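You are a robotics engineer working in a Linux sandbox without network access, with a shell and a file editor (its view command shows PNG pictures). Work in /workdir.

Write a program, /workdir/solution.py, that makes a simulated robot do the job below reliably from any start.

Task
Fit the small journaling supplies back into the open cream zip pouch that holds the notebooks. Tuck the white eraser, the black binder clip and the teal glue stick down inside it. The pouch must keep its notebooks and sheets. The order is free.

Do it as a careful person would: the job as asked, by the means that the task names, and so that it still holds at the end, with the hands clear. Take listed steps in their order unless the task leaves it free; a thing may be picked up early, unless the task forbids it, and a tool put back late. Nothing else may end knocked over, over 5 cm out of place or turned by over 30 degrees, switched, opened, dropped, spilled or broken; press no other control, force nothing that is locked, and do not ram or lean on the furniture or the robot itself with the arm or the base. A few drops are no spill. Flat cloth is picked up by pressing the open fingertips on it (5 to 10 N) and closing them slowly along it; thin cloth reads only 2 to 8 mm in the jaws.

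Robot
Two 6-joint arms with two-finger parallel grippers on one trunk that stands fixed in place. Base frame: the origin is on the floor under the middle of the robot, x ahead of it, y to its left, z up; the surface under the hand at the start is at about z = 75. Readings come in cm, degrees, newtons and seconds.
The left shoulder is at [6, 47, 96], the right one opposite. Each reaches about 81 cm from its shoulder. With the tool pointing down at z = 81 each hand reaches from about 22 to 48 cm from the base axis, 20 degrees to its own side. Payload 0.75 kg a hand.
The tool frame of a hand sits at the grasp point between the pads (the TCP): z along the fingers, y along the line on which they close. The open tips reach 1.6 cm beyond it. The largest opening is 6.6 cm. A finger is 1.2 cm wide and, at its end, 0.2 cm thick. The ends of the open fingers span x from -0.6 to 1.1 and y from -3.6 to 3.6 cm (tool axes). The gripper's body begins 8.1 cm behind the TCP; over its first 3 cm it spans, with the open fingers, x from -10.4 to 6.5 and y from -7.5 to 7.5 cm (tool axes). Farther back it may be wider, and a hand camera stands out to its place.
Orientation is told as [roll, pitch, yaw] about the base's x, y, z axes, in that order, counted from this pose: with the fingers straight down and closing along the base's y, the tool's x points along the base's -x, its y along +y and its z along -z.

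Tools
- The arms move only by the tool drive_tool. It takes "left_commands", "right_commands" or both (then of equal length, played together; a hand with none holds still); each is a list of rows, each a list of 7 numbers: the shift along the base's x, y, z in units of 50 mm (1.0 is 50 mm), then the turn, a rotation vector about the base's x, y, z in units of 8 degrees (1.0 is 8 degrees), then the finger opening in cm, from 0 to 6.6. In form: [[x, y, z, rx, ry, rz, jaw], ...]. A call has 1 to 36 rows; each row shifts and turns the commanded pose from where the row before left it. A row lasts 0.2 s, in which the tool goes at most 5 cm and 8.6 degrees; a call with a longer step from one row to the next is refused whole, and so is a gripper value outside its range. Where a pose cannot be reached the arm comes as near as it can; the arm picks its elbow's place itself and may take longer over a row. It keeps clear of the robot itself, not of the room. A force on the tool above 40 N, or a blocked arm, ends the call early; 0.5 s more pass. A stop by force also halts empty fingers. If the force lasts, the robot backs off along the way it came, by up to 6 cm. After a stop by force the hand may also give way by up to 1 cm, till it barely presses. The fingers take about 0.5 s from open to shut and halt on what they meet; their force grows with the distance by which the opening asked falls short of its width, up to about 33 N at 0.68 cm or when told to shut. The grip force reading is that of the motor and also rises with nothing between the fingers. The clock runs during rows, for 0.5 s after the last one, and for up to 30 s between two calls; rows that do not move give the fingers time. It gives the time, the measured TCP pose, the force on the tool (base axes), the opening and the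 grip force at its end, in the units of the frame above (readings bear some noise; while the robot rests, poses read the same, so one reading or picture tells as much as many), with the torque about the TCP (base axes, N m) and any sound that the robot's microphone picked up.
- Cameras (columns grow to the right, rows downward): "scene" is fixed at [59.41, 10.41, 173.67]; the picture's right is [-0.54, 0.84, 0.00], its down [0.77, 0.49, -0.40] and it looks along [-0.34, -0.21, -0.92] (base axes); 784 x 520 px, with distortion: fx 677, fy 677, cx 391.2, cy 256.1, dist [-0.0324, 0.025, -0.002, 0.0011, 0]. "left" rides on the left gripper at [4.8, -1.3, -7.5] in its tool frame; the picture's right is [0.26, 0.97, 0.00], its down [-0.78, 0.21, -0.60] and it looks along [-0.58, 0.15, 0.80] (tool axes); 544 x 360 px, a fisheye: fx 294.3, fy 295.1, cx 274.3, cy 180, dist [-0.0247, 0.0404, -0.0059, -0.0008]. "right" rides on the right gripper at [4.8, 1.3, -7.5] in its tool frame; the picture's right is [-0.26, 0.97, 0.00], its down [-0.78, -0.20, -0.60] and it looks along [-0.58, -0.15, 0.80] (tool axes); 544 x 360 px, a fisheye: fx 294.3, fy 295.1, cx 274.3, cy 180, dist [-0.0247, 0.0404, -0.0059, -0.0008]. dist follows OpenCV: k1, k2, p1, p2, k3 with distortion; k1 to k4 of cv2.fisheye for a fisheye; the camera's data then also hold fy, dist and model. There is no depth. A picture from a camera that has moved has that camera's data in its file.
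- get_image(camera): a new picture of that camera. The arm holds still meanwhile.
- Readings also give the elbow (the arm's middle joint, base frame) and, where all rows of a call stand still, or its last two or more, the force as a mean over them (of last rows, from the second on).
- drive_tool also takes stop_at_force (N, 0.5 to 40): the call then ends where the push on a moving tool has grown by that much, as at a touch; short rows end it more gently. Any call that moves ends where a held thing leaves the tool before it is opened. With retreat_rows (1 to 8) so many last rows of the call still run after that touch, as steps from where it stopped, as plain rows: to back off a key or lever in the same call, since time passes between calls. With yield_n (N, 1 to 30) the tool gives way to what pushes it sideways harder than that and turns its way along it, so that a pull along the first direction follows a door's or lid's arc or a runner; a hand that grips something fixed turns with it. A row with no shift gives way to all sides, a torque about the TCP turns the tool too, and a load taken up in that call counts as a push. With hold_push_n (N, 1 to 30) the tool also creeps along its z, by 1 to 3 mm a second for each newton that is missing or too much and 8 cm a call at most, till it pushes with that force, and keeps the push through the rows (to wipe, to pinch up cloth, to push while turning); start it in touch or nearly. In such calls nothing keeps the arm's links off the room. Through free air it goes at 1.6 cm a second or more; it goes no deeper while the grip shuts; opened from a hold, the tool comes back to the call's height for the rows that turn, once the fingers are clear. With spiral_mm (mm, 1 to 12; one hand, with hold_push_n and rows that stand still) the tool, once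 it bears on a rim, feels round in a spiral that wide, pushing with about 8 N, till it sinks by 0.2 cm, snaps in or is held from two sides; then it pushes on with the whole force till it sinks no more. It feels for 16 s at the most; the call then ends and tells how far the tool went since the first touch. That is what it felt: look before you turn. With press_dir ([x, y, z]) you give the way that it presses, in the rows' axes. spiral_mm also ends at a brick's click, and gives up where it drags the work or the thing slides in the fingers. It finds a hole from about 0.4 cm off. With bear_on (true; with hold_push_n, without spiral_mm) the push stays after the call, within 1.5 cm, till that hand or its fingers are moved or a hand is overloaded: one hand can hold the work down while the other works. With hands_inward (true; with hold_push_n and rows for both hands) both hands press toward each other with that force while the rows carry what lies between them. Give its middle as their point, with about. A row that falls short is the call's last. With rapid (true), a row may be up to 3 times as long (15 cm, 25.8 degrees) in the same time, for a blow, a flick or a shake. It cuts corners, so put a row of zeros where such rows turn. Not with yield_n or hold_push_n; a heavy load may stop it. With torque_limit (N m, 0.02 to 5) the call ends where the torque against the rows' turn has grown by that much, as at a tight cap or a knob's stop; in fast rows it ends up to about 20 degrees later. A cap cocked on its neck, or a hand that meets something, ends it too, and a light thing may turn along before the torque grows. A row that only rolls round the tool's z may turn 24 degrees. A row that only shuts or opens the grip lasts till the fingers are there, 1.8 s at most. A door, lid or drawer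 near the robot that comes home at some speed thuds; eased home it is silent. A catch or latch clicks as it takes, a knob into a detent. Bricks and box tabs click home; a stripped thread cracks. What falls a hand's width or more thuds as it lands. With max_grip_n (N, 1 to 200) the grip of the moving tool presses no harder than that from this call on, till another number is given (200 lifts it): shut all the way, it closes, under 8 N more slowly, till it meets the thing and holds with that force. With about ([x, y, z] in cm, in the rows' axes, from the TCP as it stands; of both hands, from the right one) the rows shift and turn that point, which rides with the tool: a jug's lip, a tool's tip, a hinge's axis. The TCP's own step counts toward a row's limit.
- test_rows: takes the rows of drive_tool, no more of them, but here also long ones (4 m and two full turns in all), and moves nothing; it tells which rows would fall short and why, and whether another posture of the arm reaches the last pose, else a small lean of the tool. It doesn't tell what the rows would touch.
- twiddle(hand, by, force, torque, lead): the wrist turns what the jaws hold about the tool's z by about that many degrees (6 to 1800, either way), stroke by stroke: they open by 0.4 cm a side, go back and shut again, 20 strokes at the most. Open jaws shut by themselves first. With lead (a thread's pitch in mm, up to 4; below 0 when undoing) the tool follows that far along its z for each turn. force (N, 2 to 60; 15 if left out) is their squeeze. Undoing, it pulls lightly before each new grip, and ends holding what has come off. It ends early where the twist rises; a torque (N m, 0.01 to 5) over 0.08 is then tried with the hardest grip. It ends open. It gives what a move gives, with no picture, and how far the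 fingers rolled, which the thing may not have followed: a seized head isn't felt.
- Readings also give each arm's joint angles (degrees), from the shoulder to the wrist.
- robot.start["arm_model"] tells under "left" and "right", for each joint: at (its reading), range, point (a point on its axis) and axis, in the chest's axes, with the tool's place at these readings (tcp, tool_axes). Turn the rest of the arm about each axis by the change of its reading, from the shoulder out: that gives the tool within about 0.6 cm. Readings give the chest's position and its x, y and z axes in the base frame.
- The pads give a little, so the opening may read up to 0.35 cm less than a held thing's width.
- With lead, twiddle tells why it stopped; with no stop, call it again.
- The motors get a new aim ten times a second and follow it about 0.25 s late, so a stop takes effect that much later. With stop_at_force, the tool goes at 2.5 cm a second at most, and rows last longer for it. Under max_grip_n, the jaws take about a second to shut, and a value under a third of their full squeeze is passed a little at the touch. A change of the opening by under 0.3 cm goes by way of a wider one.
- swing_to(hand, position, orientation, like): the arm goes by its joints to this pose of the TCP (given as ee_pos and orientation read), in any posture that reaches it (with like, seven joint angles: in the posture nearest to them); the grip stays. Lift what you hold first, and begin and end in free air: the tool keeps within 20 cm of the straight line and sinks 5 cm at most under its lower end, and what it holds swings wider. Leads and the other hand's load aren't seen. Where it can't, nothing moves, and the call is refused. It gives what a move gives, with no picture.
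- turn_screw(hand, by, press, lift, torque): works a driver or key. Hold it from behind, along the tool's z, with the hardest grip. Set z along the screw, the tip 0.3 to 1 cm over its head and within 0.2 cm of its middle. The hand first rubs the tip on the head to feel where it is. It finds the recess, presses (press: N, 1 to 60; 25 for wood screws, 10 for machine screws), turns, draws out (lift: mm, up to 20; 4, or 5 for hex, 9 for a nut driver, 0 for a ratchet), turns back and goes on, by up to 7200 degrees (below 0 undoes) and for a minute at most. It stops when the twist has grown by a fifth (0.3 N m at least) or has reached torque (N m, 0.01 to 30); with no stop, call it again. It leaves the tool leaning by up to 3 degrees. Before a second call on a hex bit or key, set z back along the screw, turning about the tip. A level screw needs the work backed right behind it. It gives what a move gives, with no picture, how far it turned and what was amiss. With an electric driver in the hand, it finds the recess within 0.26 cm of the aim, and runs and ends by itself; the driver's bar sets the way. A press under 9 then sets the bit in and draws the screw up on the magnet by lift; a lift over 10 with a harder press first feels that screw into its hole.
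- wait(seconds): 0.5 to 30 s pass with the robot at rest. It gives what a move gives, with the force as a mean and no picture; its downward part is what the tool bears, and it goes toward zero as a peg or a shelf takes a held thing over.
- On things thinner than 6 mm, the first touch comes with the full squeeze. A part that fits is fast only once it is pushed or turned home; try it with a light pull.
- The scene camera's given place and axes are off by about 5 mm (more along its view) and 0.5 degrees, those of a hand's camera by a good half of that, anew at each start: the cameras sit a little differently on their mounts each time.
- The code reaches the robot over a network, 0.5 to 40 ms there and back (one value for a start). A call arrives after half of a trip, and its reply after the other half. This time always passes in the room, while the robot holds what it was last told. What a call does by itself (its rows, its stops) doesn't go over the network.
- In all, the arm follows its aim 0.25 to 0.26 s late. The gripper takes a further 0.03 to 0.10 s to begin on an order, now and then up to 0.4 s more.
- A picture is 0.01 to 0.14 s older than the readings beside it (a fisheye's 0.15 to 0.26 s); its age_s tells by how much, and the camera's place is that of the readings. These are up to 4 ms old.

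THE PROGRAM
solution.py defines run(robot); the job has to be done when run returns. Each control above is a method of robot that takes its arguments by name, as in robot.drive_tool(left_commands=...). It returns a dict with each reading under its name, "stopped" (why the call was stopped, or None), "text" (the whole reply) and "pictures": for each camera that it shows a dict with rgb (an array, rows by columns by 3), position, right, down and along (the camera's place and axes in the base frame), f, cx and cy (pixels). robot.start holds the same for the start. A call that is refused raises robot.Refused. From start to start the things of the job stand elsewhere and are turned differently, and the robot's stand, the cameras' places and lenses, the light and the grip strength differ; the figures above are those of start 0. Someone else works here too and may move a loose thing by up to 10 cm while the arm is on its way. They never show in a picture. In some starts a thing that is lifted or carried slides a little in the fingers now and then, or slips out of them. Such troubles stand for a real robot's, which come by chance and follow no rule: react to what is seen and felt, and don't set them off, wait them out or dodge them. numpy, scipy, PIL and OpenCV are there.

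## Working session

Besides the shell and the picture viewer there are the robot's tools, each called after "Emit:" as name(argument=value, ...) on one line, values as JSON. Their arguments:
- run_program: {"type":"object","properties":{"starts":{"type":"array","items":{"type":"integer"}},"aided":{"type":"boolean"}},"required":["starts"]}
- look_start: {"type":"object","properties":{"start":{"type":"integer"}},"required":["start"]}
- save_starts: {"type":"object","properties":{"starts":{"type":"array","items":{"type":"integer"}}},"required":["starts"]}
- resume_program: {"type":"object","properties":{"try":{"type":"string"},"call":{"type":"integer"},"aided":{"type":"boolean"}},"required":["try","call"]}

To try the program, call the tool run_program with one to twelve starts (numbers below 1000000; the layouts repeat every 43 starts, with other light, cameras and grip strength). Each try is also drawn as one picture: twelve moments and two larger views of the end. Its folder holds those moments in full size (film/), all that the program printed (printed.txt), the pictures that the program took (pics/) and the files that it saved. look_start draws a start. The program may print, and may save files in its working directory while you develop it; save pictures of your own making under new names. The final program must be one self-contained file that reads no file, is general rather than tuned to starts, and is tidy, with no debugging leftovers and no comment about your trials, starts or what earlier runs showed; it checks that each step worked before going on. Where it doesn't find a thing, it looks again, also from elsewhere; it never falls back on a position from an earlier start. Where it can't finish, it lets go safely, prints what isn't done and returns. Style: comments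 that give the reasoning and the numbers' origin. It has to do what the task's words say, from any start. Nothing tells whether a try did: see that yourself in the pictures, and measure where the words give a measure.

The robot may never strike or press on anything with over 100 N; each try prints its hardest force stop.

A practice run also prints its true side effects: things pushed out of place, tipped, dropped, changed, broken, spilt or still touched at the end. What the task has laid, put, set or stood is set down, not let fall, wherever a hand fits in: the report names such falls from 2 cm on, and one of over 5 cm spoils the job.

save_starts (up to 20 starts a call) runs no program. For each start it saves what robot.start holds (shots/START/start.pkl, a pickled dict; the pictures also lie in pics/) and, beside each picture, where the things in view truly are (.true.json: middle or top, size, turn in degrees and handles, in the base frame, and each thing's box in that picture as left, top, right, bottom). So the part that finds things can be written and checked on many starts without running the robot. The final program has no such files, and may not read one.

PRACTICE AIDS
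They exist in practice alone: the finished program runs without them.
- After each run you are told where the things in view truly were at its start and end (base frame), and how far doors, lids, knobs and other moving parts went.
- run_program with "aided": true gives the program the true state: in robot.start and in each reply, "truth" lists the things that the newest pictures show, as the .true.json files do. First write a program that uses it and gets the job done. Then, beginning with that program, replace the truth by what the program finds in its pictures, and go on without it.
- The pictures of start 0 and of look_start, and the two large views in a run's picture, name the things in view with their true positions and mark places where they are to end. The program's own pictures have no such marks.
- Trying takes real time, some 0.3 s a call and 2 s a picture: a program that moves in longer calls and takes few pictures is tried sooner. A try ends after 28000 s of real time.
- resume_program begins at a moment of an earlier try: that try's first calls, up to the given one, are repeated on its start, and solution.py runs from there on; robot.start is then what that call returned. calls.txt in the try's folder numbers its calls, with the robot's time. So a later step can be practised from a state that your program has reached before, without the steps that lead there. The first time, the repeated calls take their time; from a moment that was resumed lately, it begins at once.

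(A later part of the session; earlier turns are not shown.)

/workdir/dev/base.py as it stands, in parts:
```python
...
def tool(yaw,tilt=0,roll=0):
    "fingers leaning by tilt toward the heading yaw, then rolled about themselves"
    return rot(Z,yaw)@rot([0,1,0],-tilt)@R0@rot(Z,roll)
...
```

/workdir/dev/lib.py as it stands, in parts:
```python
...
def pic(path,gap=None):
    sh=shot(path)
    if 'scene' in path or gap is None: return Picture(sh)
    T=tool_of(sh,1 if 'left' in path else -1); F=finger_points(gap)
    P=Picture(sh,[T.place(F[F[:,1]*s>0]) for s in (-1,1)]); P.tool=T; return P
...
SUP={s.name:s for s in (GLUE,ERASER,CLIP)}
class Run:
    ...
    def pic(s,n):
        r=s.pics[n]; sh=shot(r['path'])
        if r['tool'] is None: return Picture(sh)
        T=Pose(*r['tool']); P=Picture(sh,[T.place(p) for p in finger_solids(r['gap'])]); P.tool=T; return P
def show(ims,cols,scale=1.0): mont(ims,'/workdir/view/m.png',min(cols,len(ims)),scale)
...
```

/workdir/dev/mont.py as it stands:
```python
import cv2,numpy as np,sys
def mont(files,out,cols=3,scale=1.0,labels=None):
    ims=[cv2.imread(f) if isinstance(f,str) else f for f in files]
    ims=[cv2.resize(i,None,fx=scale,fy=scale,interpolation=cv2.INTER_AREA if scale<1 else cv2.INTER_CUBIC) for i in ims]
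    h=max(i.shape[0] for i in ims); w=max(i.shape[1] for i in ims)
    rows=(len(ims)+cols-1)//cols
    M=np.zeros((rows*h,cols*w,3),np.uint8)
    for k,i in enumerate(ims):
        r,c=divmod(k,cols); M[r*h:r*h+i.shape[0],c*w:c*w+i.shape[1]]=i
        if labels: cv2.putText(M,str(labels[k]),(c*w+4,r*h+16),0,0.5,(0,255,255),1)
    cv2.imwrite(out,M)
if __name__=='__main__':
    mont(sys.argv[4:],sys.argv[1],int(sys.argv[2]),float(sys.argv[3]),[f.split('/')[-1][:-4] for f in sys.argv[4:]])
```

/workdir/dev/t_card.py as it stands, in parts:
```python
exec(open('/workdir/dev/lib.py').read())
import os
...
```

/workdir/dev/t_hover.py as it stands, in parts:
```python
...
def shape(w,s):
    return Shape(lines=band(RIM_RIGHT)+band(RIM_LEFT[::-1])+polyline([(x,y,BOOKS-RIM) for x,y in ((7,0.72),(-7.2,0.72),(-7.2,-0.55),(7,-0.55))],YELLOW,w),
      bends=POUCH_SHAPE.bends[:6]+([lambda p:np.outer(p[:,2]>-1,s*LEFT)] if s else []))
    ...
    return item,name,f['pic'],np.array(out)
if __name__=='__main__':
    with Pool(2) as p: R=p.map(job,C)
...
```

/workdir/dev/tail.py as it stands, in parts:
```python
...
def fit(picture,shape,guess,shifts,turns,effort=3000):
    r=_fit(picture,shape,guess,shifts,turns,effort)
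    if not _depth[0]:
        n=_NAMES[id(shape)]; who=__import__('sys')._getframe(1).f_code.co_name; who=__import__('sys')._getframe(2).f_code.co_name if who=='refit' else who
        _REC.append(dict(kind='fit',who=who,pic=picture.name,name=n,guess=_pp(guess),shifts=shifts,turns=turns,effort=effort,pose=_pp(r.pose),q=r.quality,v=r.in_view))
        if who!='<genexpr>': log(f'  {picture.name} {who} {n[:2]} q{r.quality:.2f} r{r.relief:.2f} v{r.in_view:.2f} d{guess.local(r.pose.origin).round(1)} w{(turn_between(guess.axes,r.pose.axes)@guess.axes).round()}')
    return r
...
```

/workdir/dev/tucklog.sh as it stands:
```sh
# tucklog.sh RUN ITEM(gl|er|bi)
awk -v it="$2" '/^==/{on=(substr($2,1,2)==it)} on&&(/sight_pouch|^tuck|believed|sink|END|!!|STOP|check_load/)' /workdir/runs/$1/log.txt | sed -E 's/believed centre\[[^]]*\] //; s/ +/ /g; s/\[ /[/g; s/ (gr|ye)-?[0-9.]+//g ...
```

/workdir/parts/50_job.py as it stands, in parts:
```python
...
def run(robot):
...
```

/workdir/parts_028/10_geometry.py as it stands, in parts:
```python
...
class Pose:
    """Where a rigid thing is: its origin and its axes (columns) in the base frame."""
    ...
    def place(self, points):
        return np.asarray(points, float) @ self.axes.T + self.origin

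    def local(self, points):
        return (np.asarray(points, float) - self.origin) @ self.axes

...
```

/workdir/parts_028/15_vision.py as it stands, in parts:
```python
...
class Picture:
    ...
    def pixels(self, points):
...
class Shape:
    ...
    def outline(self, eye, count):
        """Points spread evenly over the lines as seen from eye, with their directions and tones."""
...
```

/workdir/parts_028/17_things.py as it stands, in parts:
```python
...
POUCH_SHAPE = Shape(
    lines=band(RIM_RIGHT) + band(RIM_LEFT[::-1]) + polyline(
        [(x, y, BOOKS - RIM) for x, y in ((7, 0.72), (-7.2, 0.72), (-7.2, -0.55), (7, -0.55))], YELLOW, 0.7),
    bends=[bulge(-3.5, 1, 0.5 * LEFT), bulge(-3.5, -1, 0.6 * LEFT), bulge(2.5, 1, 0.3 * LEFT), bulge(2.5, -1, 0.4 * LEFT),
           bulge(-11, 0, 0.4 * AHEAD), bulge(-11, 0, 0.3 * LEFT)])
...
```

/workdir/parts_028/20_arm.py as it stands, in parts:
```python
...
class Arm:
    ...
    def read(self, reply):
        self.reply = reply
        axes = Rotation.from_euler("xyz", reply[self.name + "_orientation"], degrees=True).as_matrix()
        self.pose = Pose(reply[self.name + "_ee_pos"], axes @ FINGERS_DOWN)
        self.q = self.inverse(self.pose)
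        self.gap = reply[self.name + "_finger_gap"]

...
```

Emit:
run_program(starts=[87,88,90,98,128,127,103,109,115,94,100,121])

```text
start 87: the program ran to its end; ended at 429 s after 316 calls; force stops 0; side effects: none; picture: runs/028_start87/film.png
truly, at the start (base frame, cm): glue stick middle [31.9, 11.5, 79.8], turned -37.0 degrees; canvas zip pouch middle [67.1, -5.5, 80.8]; eraser middle [22.1, 4.1, 75.6], turned -95.0 degrees; binder clip middle [39.3, -12.8, 75.8], turned 17.0 degrees
truly, at the end (base frame, cm): glue stick middle [59.0, -5.0, 80.7], turned -96.0 degrees; canvas zip pouch middle [67.0, -5.9, 80.6]; eraser middle [68.3, -8.6, 76.7], turned 172.0 degrees; binder clip middle [63.7, -8.0, 85.1], turned 173.0 degrees
truly, parts that move: pink sticker book cover turns from 0 (shut) to 180 (open) degrees: -0 at the start, -0 to -0 on the way, -0 at the end; grey notebook cover turns from 0 (shut) to 180 (open) degrees: -0 at the start, -0 to -0 on the way, -0 at the end; black sticker album cover turns from 0 (shut) to 180 (open) degrees: -0 at the start, -0 to -0 on the way, -0 at the end; white memo book cover turns from 0 (shut) to 180 (open) degrees: -0 at the start, -0 to -0 on the way, -0 at the end; yellow notebook cover turns from 0 (shut) to 180 (open) degrees: 0 at the start, 0 to 0 on the way, -0 at the end; zip pull turns from 0 (shut) to 25 (open) degrees: -5.5 at the start, -5.5 to 25 on the way, 25 at the end; key ring turns from 0 (shut) to 120 (open) degrees: -3.5 at the start, -32.2 to -3.5 on the way, -31.2 at the end; lobster clasp turns from 0 (shut) to 110 (open) degrees: -1.4 at the start, -21 to -1.4 on the way, -21 at the end
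All three are in the pouch.

start 88: the program ran to its end; ended at 791 s after 440 calls; force stops 1, the hardest at 40 N; side effects: none; picture: runs/028_start88/film.png
truly, at the start (base frame, cm): glue stick middle [36.6, 18.6, 79.8], turned 123.0 degrees; canvas zip pouch middle [62.1, -0.5, 80.8]; eraser middle [22.7, 17.5, 75.6], turned -91.0 degrees; binder clip middle [30.1, -13.0, 75.8], turned -140.0 degrees; pen middle [51.0, -27.1, 76.0], turned -142.0 degrees; sticker sheet middle [61.3, -3.0, 80.7], its own corners [[55.5, -2.3, 75.1], [67.0, -3.9, 75.1], [67.1, -3.5, 86.2], [55.6, -2.0, 86.2]], 10% lying open; kraft card middle [61.6, -3.2, 80.7], its own corners [[57.2, -2.8, 75.1], [66.1, -3.9, 75.1], [66.1, -3.5, 86.3], [57.2, -2.4, 86.3]], 12% lying open; pink sticker book cover middle [54.4, -23.4, 75.5], turned to -0.0 degrees (shut 0.0, open 180.0); pink sticker book middle [54.3, -23.3, 75.2], turned -45.0 degrees; mesh pen pouch middle [53.2, -28.5, 76.5]; grey notebook middle [62.0, -2.0, 80.2], turned 83.0 degrees; brush pen middle [53.7, -27.7, 76.1], turned 43.0 degrees; grey notebook cover middle [62.2, -1.2, 80.3], turned to -0.0 degrees (shut 0.0, open 180.0); yellow notebook middle [62.7, -0.6, 80.8], turned 82.0 degrees; yellow notebook cover middle [62.8, 0.1, 80.7], turned to 0.0 degrees (shut 0.0, open 180.0)
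truly, at the end (base frame, cm): glue stick middle [54.2, 0.0, 80.8], turned 87.0 degrees; canvas zip pouch middle [62.3, -1.0, 80.6]; eraser middle [19.8, 26.6, 75.6], turned -91.0 degrees
truly, parts that move: pink sticker book cover turns from 0 (shut) to 180 (open) degrees: -0 at the start, -0 to -0 on the way, -0 at the end; grey notebook cover turns from 0 (shut) to 180 (open) degrees: -0 at the start, -0 to -0 on the way, -0 at the end; yellow notebook cover turns from 0 (shut) to 180 (open) degrees: 0 at the start, 0 to 0.3 on the way, -0 at the end; white memo book cover turns from 0 (shut) to 180 (open) degrees: -0 at the start, -0 to -0 on the way, -0 at the end; zip pull turns from 0 (shut) to 25 (open) degrees: -5.5 at the start, -5.5 to 25 on the way, 25 at the end; lobster clasp turns from 0 (shut) to 110 (open) degrees: -1.4 at the start, -20.2 to -1.4 on the way, -20.2 at the end; key ring turns from 0 (shut) to 120 (open) degrees: -3.5 at the start, -26.1 to -3.4 on the way, -26.1 at the end; acrylic charm turns from 0 (shut) to 120 (open) degrees: -76.8 at the start, -76.8 to -76.8 on the way, -76.8 at the end
eraser: it is no longer where it was
eraser: it is not to be seen
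eraser: the fingers met something
eraser: it is not to be seen
eraser: it is not to be seen
eraser: the grip is not sound
eraser: it is not to be seen
Not in the pouch: eraser.

start 90: the program ran to its end; ended at 407 s after 316 calls; force stops 0; side effects: none; picture: runs/028_start90/film.png
truly, at the start (base frame, cm): glue stick middle [20.8, 18.6, 79.8], turned -147.0 degrees; canvas zip pouch middle [57.1, -5.5, 80.8]; eraser middle [23.3, 6.3, 75.6], turned 97.0 degrees; binder clip middle [42.2, 1.5, 75.8], turned 16.0 degrees; sticker sheet middle [56.3, -8.0, 80.7], its own corners [[50.5, -7.3, 75.1], [62.0, -8.9, 75.1], [62.1, -8.5, 86.2], [50.6, -7.0, 86.2]], 10% lying open; sticker sheet middle [56.3, -7.8, 80.5], its own corners [[50.2, -7.1, 75.1], [62.3, -8.7, 75.1], [62.4, -8.5, 85.9], [50.3, -6.9, 85.9]], 10% lying open; kraft card middle [56.6, -8.2, 80.7], its own corners [[52.2, -7.8, 75.1], [61.1, -8.9, 75.1], [61.1, -8.5, 86.3], [52.2, -7.4, 86.3]], 12% lying open; grey notebook middle [57.0, -7.0, 80.2], turned 83.0 degrees; grey notebook cover middle [57.1, -6.2, 80.3], turned to -0.0 degrees (shut 0.0, open 180.0); yellow notebook middle [57.7, -5.6, 80.8], turned 82.0 degrees; yellow notebook cover middle [57.8, -4.9, 80.7], turned to 0.0 degrees (shut 0.0, open 180.0); white memo book middle [57.9, -4.0, 80.3], turned -90.0 degrees; white memo book cover middle [58.0, -3.3, 80.4], turned to -0.0 degrees (shut 0.0, open 180.0); black sticker album middle [57.9, -3.1, 79.9], turned -97.0 degrees; black sticker album cover middle [57.9, -2.8, 80.0], turned to -0.0 degrees (shut 0.0, open 180.0); zip pull middle [65.9, -7.8, 87.7], turned to -5.5 degrees (shut 0.0, open 25.0)
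truly, at the end (base frame, cm): glue stick middle [49.0, -4.7, 81.0], turned -28.0 degrees; canvas zip pouch middle [57.2, -5.9, 80.6]; eraser middle [61.3, -9.0, 79.0], turned -6.0 degrees; binder clip middle [54.9, -8.7, 78.7], turned 173.0 degrees
truly, parts that move: grey notebook cover turns from 0 (shut) to 180 (open) degrees: -0 at the start, -0 to -0 on the way, -0 at the end; yellow notebook cover turns from 0 (shut) to 180 (open) degrees: 0 at the start, 0 to 0 on the way, -0 at the end; white memo book cover turns from 0 (shut) to 180 (open) degrees: -0 at the start, -0 to -0 on the way, -0 at the end; black sticker album cover turns from 0 (shut) to 180 (open) degrees: -0 at the start, -0 to -0 on the way, -0 at the end; zip pull turns from 0 (shut) to 25 (open) degrees: -5.5 at the start, -5.5 to 25 on the way, 25 at the end; key ring turns from 0 (shut) to 120 (open) degrees: -3.5 at the start, -29.6 to -3.5 on the way, -22.4 at the end; pink sticker book cover turns from 0 (shut) to 180 (open) degrees: -0 at the start, -0 to -0 on the way, -0 at the end; lobster clasp turns from 0 (shut) to 110 (open) degrees: -20.4 at the start, -21 to -12.8 on the way, -15.7 at the end
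All three are in the pouch.

start 98: the program ran to its end; ended at 365 s after 281 calls; force stops 1, the hardest at 40 N; side effects: none; picture: runs/028_start98/film.png
truly, at the start (base frame, cm): glue stick middle [43.1, 10.9, 79.8], turned -156.0 degrees; canvas zip pouch middle [62.1, -0.5, 80.8]; eraser middle [33.4, 7.8, 75.6], turned -64.0 degrees; binder clip middle [21.8, -13.8, 75.8], turned 155.0 degrees; sticker sheet middle [61.3, -2.9, 80.7], its own corners [[55.5, -2.3, 75.1], [67.0, -3.9, 75.1], [67.1, -3.5, 86.2], [55.6, -2.0, 86.2]], 10% lying open; sticker sheet middle [61.3, -2.8, 80.5], its own corners [[55.2, -2.1, 75.1], [67.3, -3.7, 75.1], [67.4, -3.5, 85.9], [55.3, -1.9, 85.9]], 10% lying open; kraft card middle [61.6, -3.2, 80.7], its own corners [[57.2, -2.8, 75.1], [66.1, -3.9, 75.1], [66.1, -3.5, 86.3], [57.2, -2.4, 86.3]], 12% lying open; pen middle [51.0, -27.1, 76.0], turned -142.0 degrees
truly, at the end (base frame, cm): glue stick middle [54.1, 0.1, 81.1], turned 168.0 degrees; canvas zip pouch middle [62.2, -0.9, 80.6]; eraser middle [60.3, -3.2, 77.5], turned 173.0 degrees; binder clip middle [59.2, -3.5, 85.0], turned 172.0 degrees
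truly, parts that move: black sticker album cover turns from 0 (shut) to 180 (open) degrees: -0 at the start, -0 to -0 on the way, -0 at the end; white memo book cover turns from 0 (shut) to 180 (open) degrees: -0 at the start, -0 to -0 on the way, -0 at the end; yellow notebook cover turns from 0 (shut) to 180 (open) degrees: 0 at the start, 0 to 0 on the way, -0 at the end; grey notebook cover turns from 0 (shut) to 180 (open) degrees: -0 at the start, -0 to -0 on the way, -0 at the end; zip pull turns from 0 (shut) to 25 (open) degrees: -5.5 at the start, -5.5 to 25 on the way, 25 at the end; key ring turns from 0 (shut) to 120 (open) degrees: -3.5 at the start, -30.7 to -3.5 on the way, -28.2 at the end; lobster clasp turns from 0 (shut) to 110 (open) degrees: -22.2 at the start, -24.2 to -20.1 on the way, -23.5 at the end; pink sticker book cover turns from 0 (shut) to 180 (open) degrees: -0 at the start, -0 to -0 on the way, -0 at the end
All three are in the pouch.

start 128: the program ran to its end; ended at 406 s after 312 calls; force stops 0; side effects: none; picture: runs/028_start128/film.png
truly, at the start (base frame, cm): glue stick middle [42.7, 21.6, 79.8], turned -51.0 degrees; canvas zip pouch middle [57.1, -5.5, 80.8]; eraser middle [30.9, -5.4, 75.6], turned 53.0 degrees; binder clip middle [20.7, -11.7, 75.8], turned 127.0 degrees; sticker sheet middle [56.3, -8.0, 80.7], its own corners [[50.5, -7.3, 75.1], [62.0, -8.9, 75.1], [62.1, -8.5, 86.2], [50.6, -7.0, 86.2]], 10% lying open; sticker sheet middle [56.3, -7.8, 80.5], its own corners [[50.2, -7.1, 75.1], [62.3, -8.7, 75.1], [62.4, -8.5, 85.9], [50.3, -6.9, 85.9]], 10% lying open; kraft card middle [56.6, -8.2, 80.7], its own corners [[52.2, -7.8, 75.1], [61.1, -8.9, 75.1], [61.1,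 -8.5, 86.3], [52.2, -7.4, 86.3]], 12% lying open; grey notebook middle [57.0, -7.0, 80.2], turned 83.0 degrees; pen middle [46.0, -32.1, 76.0], turned -142.0 degrees; grey notebook cover middle [57.1, -6.2, 80.3], turned to -0.0 degrees (shut 0.0, open 180.0); pink sticker book cover middle [49.4, -28.4, 75.5], turned to -0.0 degrees (shut 0.0, open 180.0); yellow notebook middle [57.7, -5.6, 80.8], turned 82.0 degrees; yellow notebook cover middle [57.8, -4.9, 80.7], turned to 0.0 degrees (shut 0.0, open 180.0); pink sticker book middle [49.3, -28.3, 75.2], turned -45.0 degrees; white memo book middle [57.9, -4.0, 80.3], turned -90.0 degrees; white memo book cover middle [58.0, -3.3, 80.4], turned to -0.0 degrees (shut 0.0, open 180.0)
truly, at the end (base frame, cm): glue stick middle [48.8, -4.8, 80.9], turned -123.0 degrees; canvas zip pouch middle [56.8, -5.9, 80.6]; eraser middle [59.2, -9.1, 78.9], turned 113.0 degrees; binder clip middle [55.9, -8.4, 81.0], turned 173.0 degrees
truly, parts that move: grey notebook cover turns from 0 (shut) to 180 (open) degrees: -0 at the start, -0 to -0 on the way, -0 at the end; pink sticker book cover turns from 0 (shut) to 180 (open) degrees: -0 at the start, -0 to -0 on the way, -0 at the end; yellow notebook cover turns from 0 (shut) to 180 (open) degrees: 0 at the start, 0 to 0 on the way, -0 at the end; white memo book cover turns from 0 (shut) to 180 (open) degrees: -0 at the start, -0 to -0 on the way, -0 at the end; zip pull turns from 0 (shut) to 25 (open) degrees: -5.5 at the start, -5.5 to 25 on the way, 25 at the end; lobster clasp turns from 0 (shut) to 110 (open) degrees: -1.4 at the start, -15.3 to -1.4 on the way, -13.9 at the end; key ring turns from 0 (shut) to 120 (open) degrees: -3.5 at the start, -30.1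 to -3.5 on the way, -30.1 at the end; acrylic charm turns from 0 (shut) to 120 (open) degrees: -81.8 at the start, -96.2 to -81.8 on the way, -87.9 at the end
All three are in the pouch.

start 127: the program ran to its end; ended at 629 s after 442 calls; force stops 0; side effects: none; picture: runs/028_start127/film.png
truly, at the start (base frame, cm): glue stick middle [24.1, 27.8, 79.8], turned 51.0 degrees; canvas zip pouch middle [40.8, 47.1, 80.8]; eraser middle [23.9, 10.9, 75.6], turned -172.0 degrees; binder clip middle [53.0, 0.1, 75.8], turned -4.0 degrees; zip pull middle [48.6, 51.6, 87.7], turned to -5.5 degrees (shut 0.0, open 25.0); pouch zip slider middle [47.9, 53.0, 87.5], turned -147.0 degrees; key ring middle [49.4, 50.5, 86.8], turned to -3.5 degrees (shut 0.0, open 120.0); sticker sheet middle [41.9, 44.8, 80.7], its own corners [[37.4, 41.1, 75.1], [46.6, 48.2, 75.1], [46.4, 48.5, 86.2], [37.1, 41.5, 86.2]], 10% lying open; kraft card middle [42.3, 44.9, 80.7], its own corners [[38.9, 42.0, 75.1], [46.0, 47.5, 75.1], [45.7, 47.9, 86.3], [38.6, 42.3, 86.3]], 12% lying open; sticker sheet middle [41.8, 44.9, 80.5], its own corners [[37.0, 41.1, 75.1], [46.7, 48.5, 75.1], [46.5, 48.7, 85.9], [36.9, 41.3, 85.9]], 10% lying open; yellow notebook cover middle [40.8, 48.0, 80.7], turned to 0.0 degrees (shut 0.0, open 180.0); grey notebook cover middle [41.2, 46.7, 80.3], turned to -0.0 degrees (shut 0.0, open 180.0); yellow notebook middle [41.3, 47.5, 80.8], turned 127.0 degrees; grey notebook middle [41.8, 46.0, 80.2], turned 128.0 degrees; white memo book cover middle [39.8, 49.2, 80.4], turned to -0.0 degrees (shut 0.0, open 180.0); white memo book middle [40.2, 48.7, 80.3], turned -45.0 degrees
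truly, at the end (base frame, cm): glue stick middle [34.6, 42.0, 81.2], turned 134.0 degrees; canvas zip pouch middle [41.1, 46.9, 80.6]; eraser middle [46.4, 48.0, 76.9], turned -141.0 degrees; binder clip middle [41.7, 43.2, 83.5], turned 39.0 degrees
truly, parts that move: zip pull turns from 0 (shut) to 25 (open) degrees: -5.5 at the start, -5.5 to 25 on the way, 25 at the end; key ring turns from 0 (shut) to 120 (open) degrees: -3.5 at the start, -30.9 to -1.1 on the way, -19.7 at the end; yellow notebook cover turns from 0 (shut) to 180 (open) degrees: 0 at the start, 0 to 0 on the way, -0 at the end; grey notebook cover turns from 0 (shut) to 180 (open) degrees: -0 at the start, -0 to -0 on the way, -0 at the end; white memo book cover turns from 0 (shut) to 180 (open) degrees: -0 at the start, -0 to -0 on the way, -0 at the end; pink sticker book cover turns from 0 (shut) to 180 (open) degrees: -0 at the start, -0 to -0 on the way, -0 at the end; black sticker album cover turns from 0 (shut) to 180 (open) degrees: -0 at the start, -0 to -0 on the way, -0 at the end; lobster clasp turns from 0 (shut) to 110 (open) degrees: -1.4 at the start, -16.4 to -1.4 on the way, -15 at the end
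glue stick: its cap does not show in the pouch
All three are in the pouch.

start 103: the program ran to its end; ended at 566 s after 376 calls; force stops 0; side effects: none; picture: runs/028_start103/film.png
truly, at the start (base frame, cm): glue stick middle [39.7, 17.1, 79.8], turned -39.0 degrees; canvas zip pouch middle [62.1, -0.5, 80.8]; eraser middle [37.2, -2.1, 75.6], turned 135.0 degrees; binder clip middle [22.8, -21.2, 75.8], turned -75.0 degrees; pen middle [51.0, -27.1, 76.0], turned -142.0 degrees; pink sticker book cover middle [54.4, -23.4, 75.5], turned to -0.0 degrees (shut 0.0, open 180.0); pink sticker book middle [54.3, -23.3, 75.2], turned -45.0 degrees; mesh pen pouch middle [53.2, -28.5, 76.5]; brush pen middle [53.7, -27.7, 76.1], turned 43.0 degrees; sticker sheet middle [61.3, -3.0, 80.7], its own corners [[55.5, -2.3, 75.1], [67.0, -3.9, 75.1], [67.1, -3.5, 86.2], [55.6, -2.0, 86.2]], 10% lying open; sticker sheet middle [61.3, -2.8, 80.5], its own corners [[55.2, -2.1, 75.1], [67.3, -3.7, 75.1], [67.4, -3.5, 85.9], [55.3, -1.9, 85.9]], 10% lying open; kraft card middle [61.6, -3.2, 80.7], its own corners [[57.2, -2.8, 75.1], [66.1, -3.9, 75.1], [66.1, -3.5, 86.3], [57.2, -2.4, 86.3]], 12% lying open; grey notebook middle [62.0, -2.0, 80.2], turned 83.0 degrees; grey notebook cover middle [62.2, -1.2, 80.3], turned to -0.0 degrees (shut 0.0, open 180.0); white memo book cover middle [63.0, 1.7, 80.4], turned to -0.0 degrees (shut 0.0, open 180.0); yellow notebook cover middle [62.8, 0.1, 80.7], turned to 0.0 degrees (shut 0.0, open 180.0)
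truly, at the end (base frame, cm): glue stick middle [54.0, 0.4, 81.0], turned 126.0 degrees; canvas zip pouch middle [62.1, -0.8, 80.6]; eraser middle [66.0, -4.0, 78.6], turned 174.0 degrees; binder clip middle [57.9, -3.4, 77.7], turned 173.0 degrees
truly, parts that move: pink sticker book cover turns from 0 (shut) to 180 (open) degrees: -0 at the start, -0 to -0 on the way, -0 at the end; grey notebook cover turns from 0 (shut) to 180 (open) degrees: -0 at the start, -0 to -0 on the way, -0 at the end; white memo book cover turns from 0 (shut) to 180 (open) degrees: -0 at the start, -0 to -0 on the way, -0 at the end; yellow notebook cover turns from 0 (shut) to 180 (open) degrees: 0 at the start, 0 to 0 on the way, -0 at the end; black sticker album cover turns from 0 (shut) to 180 (open) degrees: -0 at the start, -0 to -0 on the way, -0 at the end; zip pull turns from 0 (shut) to 25 (open) degrees: -5.5 at the start, -5.5 to 25 on the way, 25 at the end; key ring turns from 0 (shut) to 120 (open) degrees: -3.5 at the start, -28.4 to -3.5 on the way, -27.2 at the end; lobster clasp turns from 0 (shut) to 110 (open) degrees: -19.2 at the start, -20.9 to -16.2 on the way, -16.9 at the end
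glue stick: it slipped out of the fingers
glue stick: it slipped out of the fingers
binder clip: it is not to be seen
All three are in the pouch.

start 109: the program ran to its end; ended at 377 s after 289 calls; force stops 0; side effects: none; picture: runs/028_start109/film.png
truly, at the start (base frame, cm): glue stick middle [29.5, 16.4, 79.8], turned 59.0 degrees; canvas zip pouch middle [62.1, -5.5, 80.8]; eraser middle [41.9, 20.7, 75.6], turned -15.0 degrees; binder clip middle [29.9, -8.9, 75.8], turned 13.0 degrees; sticker sheet middle [61.3, -8.0, 80.7], its own corners [[55.5, -7.3, 75.1], [67.0, -8.9, 75.1], [67.1, -8.5, 86.2], [55.6, -7.0, 86.2]], 10% lying open; sticker sheet middle [61.3, -7.8, 80.5], its own corners [[55.2, -7.1, 75.1], [67.3, -8.7, 75.1], [67.4, -8.5, 85.9], [55.3, -6.9, 85.9]], 10% lying open; kraft card middle [61.6, -8.2, 80.7], its own corners [[57.2, -7.8, 75.1], [66.1, -8.9, 75.1], [66.1, -8.5, 86.3], [57.2, -7.4, 86.3]], 12% lying open
truly, at the end (base frame, cm): glue stick middle [54.0, -4.8, 80.9], turned 1.0 degrees; canvas zip pouch middle [62.1, -5.9, 80.6]; eraser middle [65.1, -9.1, 79.1], turned -21.0 degrees; binder clip middle [60.0, -8.4, 80.6], turned 173.0 degrees
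truly, parts that move: black sticker album cover turns from 0 (shut) to 180 (open) degrees: -0 at the start, -0 to -0 on the way, -0 at the end; white memo book cover turns from 0 (shut) to 180 (open) degrees: -0 at the start, -0 to -0 on the way, -0 at the end; yellow notebook cover turns from 0 (shut) to 180 (open) degrees: 0 at the start, 0 to 0 on the way, -0 at the end; grey notebook cover turns from 0 (shut) to 180 (open) degrees: -0 at the start, -0 to -0 on the way, -0 at the end; zip pull turns from 0 (shut) to 25 (open) degrees: -5.5 at the start, -5.5 to 25 on the way, 25 at the end; key ring turns from 0 (shut) to 120 (open) degrees: -3.5 at the start, -30.3 to -3.4 on the way, -25.5 at the end; lobster clasp turns from 0 (shut) to 110 (open) degrees: -1.4 at the start, -22.7 to -1.4 on the way, -16.5 at the end; jump ring turns from 0 (shut) to 110 (open) degrees: 2.7 at the start, 2.7 to 86 on the way, 86 at the end
All three are in the pouch.

start 115: the program ran to its end; ended at 648 s after 424 calls; force stops 0; side effects: memo book was pushed out of place; sticker album was pushed out of place; grey notebook was pushed out of place; yellow notebook was pushed out of place; pouch was pushed out of place; sticker sheet was pushed out of place; picture: runs/028_start115/film.png
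truly, at the start (base frame, cm): glue stick middle [30.6, 19.3, 79.8], turned 56.0 degrees; canvas zip pouch middle [67.1, -5.5, 80.8]; eraser middle [32.9, -11.4, 75.6], turned -108.0 degrees; binder clip middle [26.5, -22.4, 75.8], turned -142.0 degrees
truly, at the end (base frame, cm): glue stick middle [34.1, 17.7, 76.3], turned -8.0 degrees; canvas zip pouch middle [66.9, -13.9, 78.3]; binder clip middle [26.5, -22.4, 75.8], turned -142.0 degrees
truly, parts that move: white memo book cover turns from 0 (shut) to 180 (open) degrees: -0 at the start, -0 to -0 on the way, -0 at the end; yellow notebook cover turns from 0 (shut) to 180 (open) degrees: 0 at the start, 0 to 0.1 on the way, -0 at the end; grey notebook cover turns from 0 (shut) to 180 (open) degrees: -0 at the start, -0 to 0.1 on the way, -0 at the end; zip pull turns from 0 (shut) to 25 (open) degrees: -5.5 at the start, -5.5 to 25 on the way, 4.1 at the end; acrylic charm turns from 0 (shut) to 120 (open) degrees: -6.6 at the start, -6.6 to 40.1 on the way, 40.1 at the end; pink sticker book cover turns from 0 (shut) to 180 (open) degrees: -0 at the start, -0 to -0 on the way, -0 at the end; key ring turns from 0 (shut) to 120 (open) degrees: -3.5 at the start, -24.9 to 31.7 on the way, 31.7 at the end; lobster clasp turns from 0 (shut) to 110 (open) degrees: -1.4 at the start, -19.9 to -1.4 on the way, -19.9 at the end
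glue stick: its cap does not show in the pouch
glue stick: it meets something in the mouth
glue stick: it finds no gap
glue stick: its cap does not show in the pouch
eraser: the pouch is not to be seen
eraser: the pouch is not to be seen
Not in the pouch: glue stick, eraser, binder clip.

start 94: the program ran to its end; ended at 415 s after 318 calls; force stops 0; side effects: none; picture: runs/028_start94/film.png
truly, at the start (base frame, cm): glue stick middle [33.9, 27.0, 79.8], turned 112.0 degrees; canvas zip pouch middle [62.1, -0.5, 80.8]; eraser middle [27.1, 2.6, 75.6], turned -158.0 degrees; binder clip middle [29.1, -14.8, 75.8], turned -37.0 degrees; pen middle [51.0, -27.1, 76.0], turned -142.0 degrees; sticker sheet middle [61.3, -3.0, 80.7], its own corners [[55.5, -2.3, 75.1], [67.0, -3.9, 75.1], [67.1, -3.5, 86.2], [55.6, -2.0, 86.2]], 10% lying open; sticker sheet middle [61.3, -2.8, 80.5], its own corners [[55.2, -2.1, 75.1], [67.3, -3.7, 75.1], [67.4, -3.5, 85.9], [55.3, -1.9, 85.9]], 10% lying open; white memo book cover middle [63.0, 1.7, 80.4], turned to -0.0 degrees (shut 0.0, open 180.0); black sticker album middle [62.9, 1.9, 79.9], turned -97.0 degrees; white memo book middle [62.9, 1.0, 80.3], turned -90.0 degrees; yellow notebook cover middle [62.8, 0.1, 80.7], turned to 0.0 degrees (shut 0.0, open 180.0); pink sticker book cover middle [54.4, -23.4, 75.5], turned to -0.0 degrees (shut 0.0, open 180.0); grey notebook cover middle [62.2, -1.2, 80.3], turned to -0.0 degrees (shut 0.0, open 180.0); pink sticker book middle [54.3, -23.3, 75.2], turned -45.0 degrees; grey notebook middle [62.0, -2.0, 80.2], turned 83.0 degrees; yellow notebook middle [62.7, -0.6, 80.8], turned 82.0 degrees
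truly, at the end (base frame, cm): glue stick middle [54.4, 0.0, 80.9], turned 28.0 degrees; canvas zip pouch middle [62.4, -1.0, 80.6]; eraser middle [66.6, -3.9, 76.4], turned -7.0 degrees
truly, parts that move: white memo book cover turns from 0 (shut) to 180 (open) degrees: -0 at the start, -0 to -0 on the way, -0 at the end; yellow notebook cover turns from 0 (shut) to 180 (open) degrees: 0 at the start, 0 to 2.1 on the way, -0 at the end; pink sticker book cover turns from 0 (shut) to 180 (open) degrees: -0 at the start, -0 to -0 on the way, -0 at the end; grey notebook cover turns from 0 (shut) to 180 (open) degrees: -0 at the start, -0 to -0 on the way, -0 at the end; zip pull turns from 0 (shut) to 25 (open) degrees: -5.5 at the start, -5.5 to 25 on the way, 25 at the end; lobster clasp turns from 0 (shut) to 110 (open) degrees: -1.4 at the start, -19.7 to -1.4 on the way, -14.5 at the end; acrylic charm turns from 0 (shut) to 120 (open) degrees: -6.6 at the start, -98 to -6.6 on the way, -87.7 at the end; key ring turns from 0 (shut) to 120 (open) degrees: -3.4 at the start, -25.1 to -3.3 on the way, -25.1 at the end
All three are in the pouch.

start 100: the program ran to its end; ended at 370 s after 287 calls; force stops 0; side effects: none; picture: runs/028_start100/film.png
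truly, at the start (base frame, cm): glue stick middle [30.0, 20.8, 79.8], turned -174.0 degrees; canvas zip pouch middle [57.1, -5.5, 80.8]; eraser middle [36.3, -0.7, 75.6], turned -151.0 degrees; binder clip middle [31.4, -25.8, 75.8], turned 80.0 degrees; white memo book cover middle [58.0, -3.3, 80.4], turned to -0.0 degrees (shut 0.0, open 180.0); sticker sheet middle [56.3, -7.9, 80.7], its own corners [[50.5, -7.3, 75.1], [62.0, -8.9, 75.1], [62.1, -8.5, 86.2], [50.6, -7.0, 86.2]], 10% lying open; black sticker album cover middle [57.9, -2.8, 80.0], turned to -0.0 degrees (shut 0.0, open 180.0); sticker sheet middle [56.3, -7.8, 80.5], its own corners [[50.2, -7.1, 75.1], [62.3, -8.7, 75.1], [62.4, -8.5, 85.9], [50.3, -6.9, 85.9]], 10% lying open; white memo book middle [57.9, -3.9, 80.3], turned -90.0 degrees; yellow notebook cover middle [57.8, -4.9, 80.7], turned to 0.0 degrees (shut 0.0, open 180.0); black sticker album middle [57.9, -3.0, 79.9], turned -97.0 degrees; grey notebook cover middle [57.2, -6.2, 80.3], turned to -0.0 degrees (shut 0.0, open 180.0); kraft card middle [56.6, -8.2, 80.7], its own corners [[52.2, -7.8, 75.1], [61.1, -8.9, 75.1], [61.1, -8.5, 86.3], [52.2, -7.4, 86.3]], 12% lying open; yellow notebook middle [57.7, -5.6, 80.8], turned 82.0 degrees; grey notebook middle [57.0, -7.0, 80.2], turned 83.0 degrees; pen middle [46.0, -32.1, 76.0], turned -142.0 degrees
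truly, at the end (base frame, cm): glue stick middle [48.9, -4.6, 81.1], turned 50.0 degrees; canvas zip pouch middle [57.0, -5.9, 80.6]; eraser middle [61.6, -9.0, 78.6], turned -7.0 degrees; binder clip middle [56.9, -8.7, 77.5], turned 171.0 degrees
truly, parts that move: white memo book cover turns from 0 (shut) to 180 (open) degrees: -0 at the start, -0 to -0 on the way, -0 at the end; black sticker album cover turns from 0 (shut) to 180 (open) degrees: -0 at the start, -0 to -0 on the way, -0 at the end; yellow notebook cover turns from 0 (shut) to 180 (open) degrees: 0 at the start, 0 to 0 on the way, -0 at the end; grey notebook cover turns from 0 (shut) to 180 (open) degrees: -0 at the start, -0 to -0 on the way, -0 at the end; pink sticker book cover turns from 0 (shut) to 180 (open) degrees: -0 at the start, -0 to -0 on the way, -0 at the end; zip pull turns from 0 (shut) to 25 (open) degrees: -5.5 at the start, -5.5 to 25 on the way, 25 at the end; key ring turns from 0 (shut) to 120 (open) degrees: -3.5 at the start, -25.7 to -3.5 on the way, -19.7 at the end; lobster clasp turns from 0 (shut) to 110 (open) degrees: -17.3 at the start, -19.1 to -5.2 on the way, -5.2 at the end
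glue stick: it slipped out of the fingers
eraser: it is no longer where it was
All three are in the pouch.

start 121: the program ran to its end; ended at 333 s after 263 calls; force stops 1, the hardest at 40 N; side effects: none; picture: runs/028_start121/film.png
truly, at the start (base frame, cm): glue stick middle [35.6, 26.0, 79.8], turned 131.0 degrees; canvas zip pouch middle [58.4, 36.5, 80.8]; eraser middle [29.8, 5.7, 75.6], turned -100.0 degrees; binder clip middle [47.2, 9.2, 75.8], turned -132.0 degrees; white memo book cover middle [57.5, 38.6, 80.4], turned to -0.0 degrees (shut 0.0, open 180.0); black sticker album cover middle [57.1, 39.0, 80.0], turned to -0.0 degrees (shut 0.0, open 180.0); white memo book middle [57.9, 38.1, 80.3], turned -45.0 degrees; yellow notebook cover middle [58.5, 37.4, 80.7], turned to 0.0 degrees (shut 0.0, open 180.0); black sticker album middle [57.2, 38.8, 79.9], turned -52.0 degrees; sticker sheet middle [59.6, 34.2, 80.7], its own corners [[55.0, 30.5, 75.1], [64.3, 37.5, 75.1], [64.0, 37.9, 86.2], [54.8, 30.8, 86.2]], 10% lying open; sticker sheet middle [59.5, 34.3, 80.5], its own corners [[54.7, 30.5, 75.1], [64.4, 37.9, 75.1], [64.2, 38.1, 85.9], [54.5, 30.7, 85.9]], 10% lying open; yellow notebook middle [58.9, 36.9, 80.8], turned 127.0 degrees; grey notebook cover middle [58.9, 36.0, 80.3], turned to -0.0 degrees (shut 0.0, open 180.0); kraft card middle [60.0, 34.3, 80.7], its own corners [[56.6, 31.3, 75.1], [63.6, 36.9, 75.1], [63.4, 37.2, 86.3], [56.3, 31.7, 86.3]], 12% lying open
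truly, at the end (base frame, cm): glue stick middle [51.9, 31.3, 81.0], turned 147.0 degrees; canvas zip pouch middle [58.5, 36.1, 80.6]; eraser middle [61.2, 34.7, 79.4], turned 120.0 degrees; binder clip middle [57.7, 32.5, 78.1], turned 37.0 degrees
truly, parts that move: white memo book cover turns from 0 (shut) to 180 (open) degrees: -0 at the start, -0 to -0 on the way, -0 at the end; black sticker album cover turns from 0 (shut) to 180 (open) degrees: -0 at the start, -0 to -0 on the way, -0 at the end; yellow notebook cover turns from 0 (shut) to 180 (open) degrees: 0 at the start, 0 to 0 on the way, -0 at the end; grey notebook cover turns from 0 (shut) to 180 (open) degrees: -0 at the start, -0 to -0 on the way, -0 at the end; zip pull turns from 0 (shut) to 25 (open) degrees: -5.5 at the start, -5.5 to 25 on the way, 25 at the end; key ring turns from 0 (shut) to 120 (open) degrees: -3.5 at the start, -30 to -3.5 on the way, -29 at the end; pink sticker book cover turns from 0 (shut) to 180 (open) degrees: -0 at the start, -0 to -0 on the way, -0 at the end; lobster clasp turns from 0 (shut) to 110 (open) degrees: -16.9 at the start, -22.4 to -15.2 on the way, -22.4 at the end
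binder clip: it is no longer where it was
All three are in the pouch.
```

```bash
cd /workdir; grep -v "cand\|sharpened\|take gl" runs/028_start115/log.txt | sed -E 's/believed centre\[[^]]*\] //; s/ +/ /g' | head -90 | cut -c1-130; echo; sh dev/tucklog.sh 028_start127 gl
```

```text
== glue stick t=0
 located [31.7 18.6 79.8] 0
take right hd50 tilt58 open6.6 cost3.0 comfort28 q[ 74. 55. 62. -72. 21. -96.]
 taken gap 2.26 foot[-7.2 -0. 4.6] tilt58
 022_right sight_pouch ca q0.63 r0.00 v0.59 d[-0.1 -0.1 1.8] w[ 1. 0. -4.]
 024_right sight_pouch ca q0.53 r0.00 v0.98 d[0.5 0. 1. ] w[2. 1. 0.]
 026_right check_load foot[-7.2 -0.3 4.6] tilt58 lean-1
 026_right sight_pouch ca q0.28 r0.00 v0.23 d[-0.7 -0.6 -0.1] w[-0. 1. 0.]
tuck right q[ 31. 46. 50. 38. 36. 132.] tilt58 foot[-7.2 -0.3 4.6]
 foot[-4.8 1. 87.8] | 
 foot[-6.2 0.2 88.3] | 
 sink True
 foot[-6.2 0.2 87.3] | 
 foot[-8.2 0.2 86.6] | 
 sink True
 foot[-8.4 0.2 84.9] | 
 sink True
 foot[-7.7 0.3 80.1] | 
 gone True 1.36
 064_scene find_pouch ca q0.45 r0.00 v1.00 d[0.1 0.1 0.1] w[ 0. 0. -0.]
!! glue stick: its cap does not show in the pouch
== glue stick t=91.9
 066_scene find_pouch ca q0.46 r0.00 v1.00 d[-0. -0. 0.] w[ 0. 0. -0.]
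 located [55.5 13.7 76.2] 175
 plan_move True 1.5 s
take left hd-5 tilt30 open6.2 cost1.0 comfort34 q[ 39. 48. 77. -31. 33. 57.]
 sink False
 taken gap 2.33 foot[-4.2 0. 3. ] tilt60
set_down [31. 18. 77.]
 sink False
== glue stick t=147.6
 099_scene find_pouch ca q0.46 r0.00 v1.00 d[0. 0. 0.] w[ 0. 0. -0.]
 located [30.7 18.5 76.2] 86
take right hd86 tilt38 open6.3 cost0.0 comfort30 q[ 65. 57. 62. 29. 28. -43.]
 sink False
 taken gap 2.45 foot[-6.8 0. 5.9] tilt53
 129_right sight_pouch ca q0.54 r0.00 v0.65 d[0.7 0.6 0.5] w[ 3. 4. -1.]
 131_right sight_pouch ca q0.39 r0.00 v1.00 d[-0.5 0.6 0.5] w[ 1. -1. -1.]
 133_right check_load foot[-6.6 -1.5 5.8] tilt52 lean-9
 138_right sight_pouch ca q0.51 r0.00 v0.36 d[-1. -1.9 -1.3] w[ 0. 1. -1.]
 140_right sight_pouch ca q0.46 r0.00 v0.75 d[ 0.4 -0. 0.3] w[-0. 1. -1.]
 142_right check_load foot[-6.6 -1.5 5.9] tilt52 lean-9
 142_right sight_pouch ca q0.50 r0.00 v0.32 d[ 0.2 0.6 -0.5] w[-0. 1. 2.]
tuck right q[ 40. 42. 59. -32. 32. -150.] tilt52 foot[-6.6 -1.5 5.9]
 foot[-4.8 -0.1 88.9] | 
 foot[-6.3 0.2 88.2] | 
 sink False
 foot[-6.3 0.4 87.7] | 
!! glue stick: it meets something in the mouth
 154_right sight_pouch ca q0.53 r0.00 v0.34 d[-1. -2. -1.6] w[-0. 1. -1.]
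 156_right sight_pouch ca q0.48 r0.00 v0.83 d[ 0.6 -0. 0.4] w[ 1. 2. -2.]
 158_right check_load foot[-6.6 -1. 5.9] tilt52 lean-6
 158_right sight_pouch ca q0.50 r0.00 v0.30 d[-0.2 0.6 -0.4] w[-1. -1. 3.]
tuck right q[ 40. 43. 58. -31. 32. -152.] tilt52 foot[-6.6 -1. 5.9]
 foot[-4.1 -0.4 88.9] | 
 foot[-6.2 0.3 88.2] | 
 sink True
 foot[-6.2 0.4 87.6] | 
 foot[-8.2 0.4 87. ] | 
 sink False
 foot[-8.7 1. 86.7] | 
 hop
 foot[-8.9 0.5 86.8] | 
 foot[-8.7 0.4 86.8] | 
 sink False
 foot[-8.6 0.3 86.7] | 
 hop
 foot[-8.7 0.1 86.8] | 
 foot[-9. -0. 86.8] | 
 sink False
 foot[-9.1 0.2 86.6] | 
 hop
 foot[-9.2 -0. 86.7] | 
 foot[-9.2 0. 86.6] | 
 sink False
 foot[-9.5 0.2 86.4] | 
 hop
 foot[-9.7 0. 86.5] | 
 foot[-9.6 0.1 87. ] | 
 sink False
 foot[-9.9 0.2 86.2] | 
 hop
 foot[-10.2 -0.1 86.3] | 
 foot[-6.3 0.4 87.1] | 
!! glue stick: it finds no gap
 222_right sight_pouch ca q0.50 r0.00 v0.41 d[ 0.1 -2. -1.2] w[-2. 2. -2.]
 224_right sight_pouch ca q0.53 r0.00 v0.71 d[-0.1 -0.1 -0.4] w[ 0. 3. -2.]
 226_right check_load foot[-5.3 -0.1 7.3] tilt40 lean0
 231_right sight_pouch ca q0.56 r0.00 v0.71 d[ 0.9 -0.3 0.7] w[ 2. 2. -3.]
 233_right sight_pouch ca q0.41 r0.00 v0.94 d[0.2 0.9 0.4] w[-0. -1. 0.]

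 022_left sight_pouch ca q0.65 r0.00 v0.78 d[1.6 0.2 1.2] w[1. -0. -1.]
 024_left sight_pouch ca q0.61 r0.00 v1.00 d[-0.3 0.3 0.2] w[0. -1. -1.]
 026_left check_load foot[-5.7 1.2 6.4] tilt42 lean10
 030_left sight_pouch ca q0.62 r0.00 v0.64 d[0.1 0.3 0.4] w[0. -0. -1.]
 032_left sight_pouch ca q0.55 r0.00 v0.89 d[0.1 -0.4 0.2] w[1. -1. 1.]
 034_left check_load foot[-4.5 2.1 7.1] tilt32 lean15
 034_left sight_pouch ca q0.64 r0.00 v0.47 d[0.2 0.4 0. ] w[-0. 0. -1.]
tuck left q[20. -27. 142. -41. 34. -133.] tilt32 foot[-4.5 2.1 7.1]
 foot[-4.2 -1.9 88.8] | 
 foot[-6.2 0.2 88.2] | 
FREE> foot[-6.3 0. 86.9] | 
 foot[-8.3 0.2 86.5] | 
FREE> foot[-8.6 1.1 84.4] | 
FREE> foot[-7.7 0.4 79.6] | 
!! glue stick: its cap does not show in the pouch
FREE>hit>FREE> 133_left sight_pouch ca q0.62 r0.00 v0.71 d[1.7 -0. 0.9] w[0. 1. -0.]
 135_left sight_pouch ca q0.62 r0.00 v1.00 d[-0.2 0.3 0.2] w[0. -1. -1.]
 137_left check_load foot[-5.8 -0.2 6.7] tilt46 lean1
 137_left sight_pouch ca q0.44 r0.00 v0.29 d[-0.2 -0. -0.1] w[-0. 1. 1.]
tuck left q[-18. -26. 145. 65. 37. 89.] tilt46 foot[-5.8 -0.2 6.7]
 foot[-3.1 -0.7 88.9] | 
 foot[-6.5 0.1 88.1] | 
FREE> foot[-6.1 0.2 86.9] | 
 foot[-8.2 0.2 86.3] | 
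hit> foot[-8.4 0.2 86.1] | 
 foot[-8.6 0.2 86.5] | 
 foot[-8.6 0.3 86.6] | 
FREE> foot[-9.2 0.7 84.5] | 
FREE> foot[-7.9 0.3 79.5] | 
```

View /workdir/runs/028_start115/film.png

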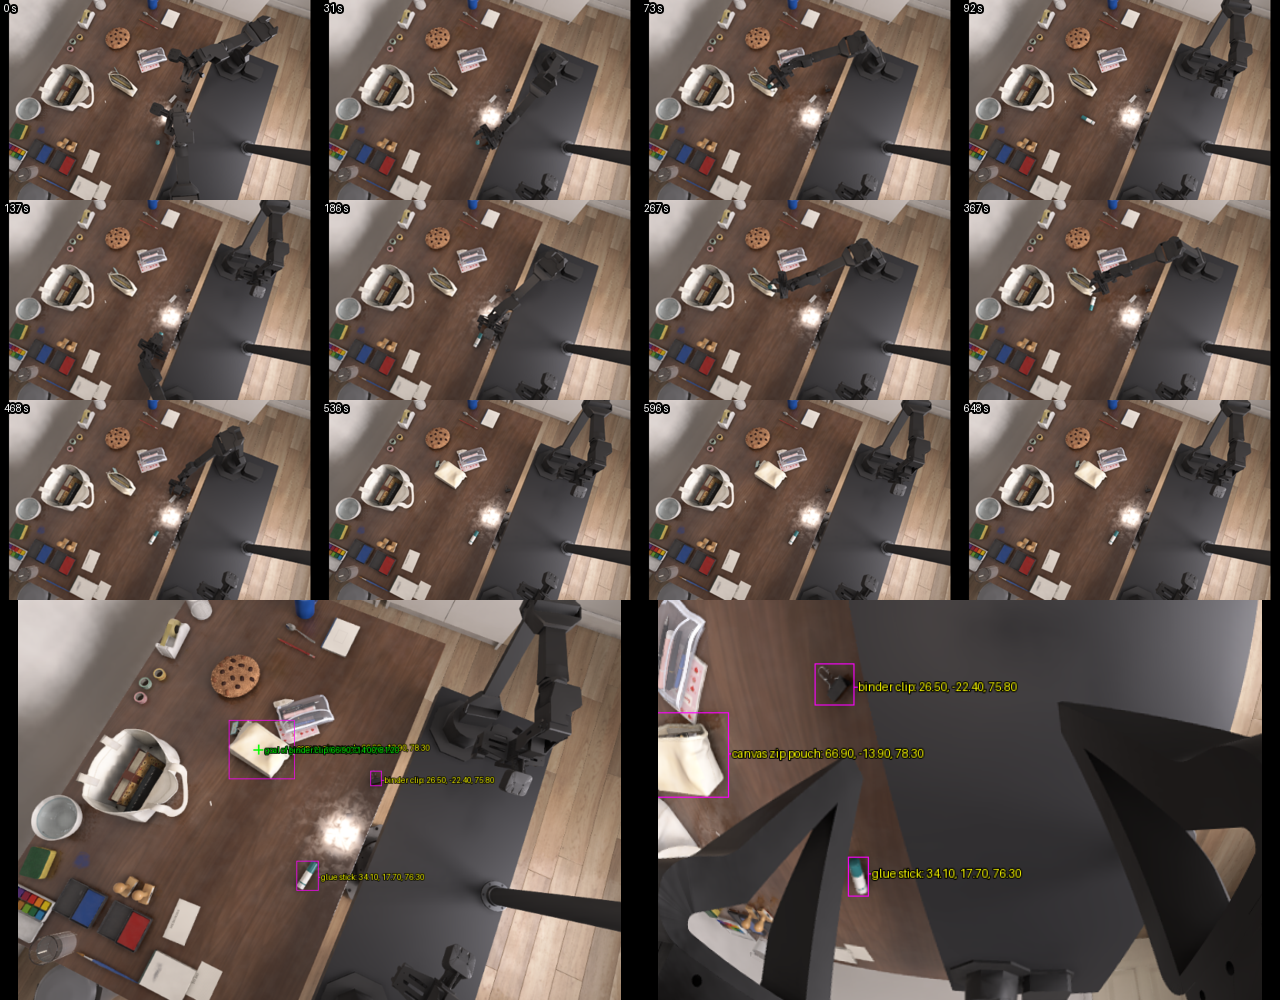

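```bash
cd /workdir && cat > dev/hov.py <<'E'
"hov.py RUN pic pic ... : pictures with the pouch fit (green), its guess (blue) and the load (magenta)"
exec(open('/workdir/dev/lib.py').read())
def hov(run,k,scale=1.45):
    P=run.pic(k); im=cv2.resize(np.uint8(P.rgb[...,::-1]),None,fx=scale,fy=scale,interpolation=cv2.INTER_CUBIC)
    def dr(shape,p,col,n):
        for u in P.pixels(p.place(shape.outline(p.local(P.camera.origin),n)[0]))*scale: cv2.circle(im,tuple(np.int32(u*16)),14,col,-1,cv2.LINE_AA,4)
    fs=[r for r in run.fits if r['pic']==k]
    for r in fs:
        if 'pouch' in r['name']: dr(POUCH_SHAPE,Pose(*r['guess']),(255,128,0),90); dr(POUCH_SHAPE,Pose(*r['pose']),(0,255,0),140)
    ks=list(run.pics); nxt=run.pics[ks[min(ks.index(k)+1,len(ks)-1)]]
    L=[r for r in fs if r['who']=='<genexpr>']
    if L:
        r=max(L,key=lambda r:r['q']); dr(SUP[r['name']].held_shape,Pose(*r['pose']),(255,0,255),60)
    elif run.pics[k]['load']:
        n,p=run.pics[k]['load']; dr(SUP[n].held_shape,P.tool@Pose(*p),(0,0,255),60)
    cv2.putText(im,run.name+' '+k,(3,15),0,.5,(0,255,255)); return im
if __name__=='__main__':
    ims=[]
    for a in sys.argv[1:]:
        if 'start' in a: run=Run(a)
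        else: ims.append(hov(run,[k for k in run.pics if int(k[:3])==int(a)][0]))
    show(ims,2)
E
python dev/hov.py 028_start115 24 26 142 226 028_start127 26 34
```

```text
(no output)
```

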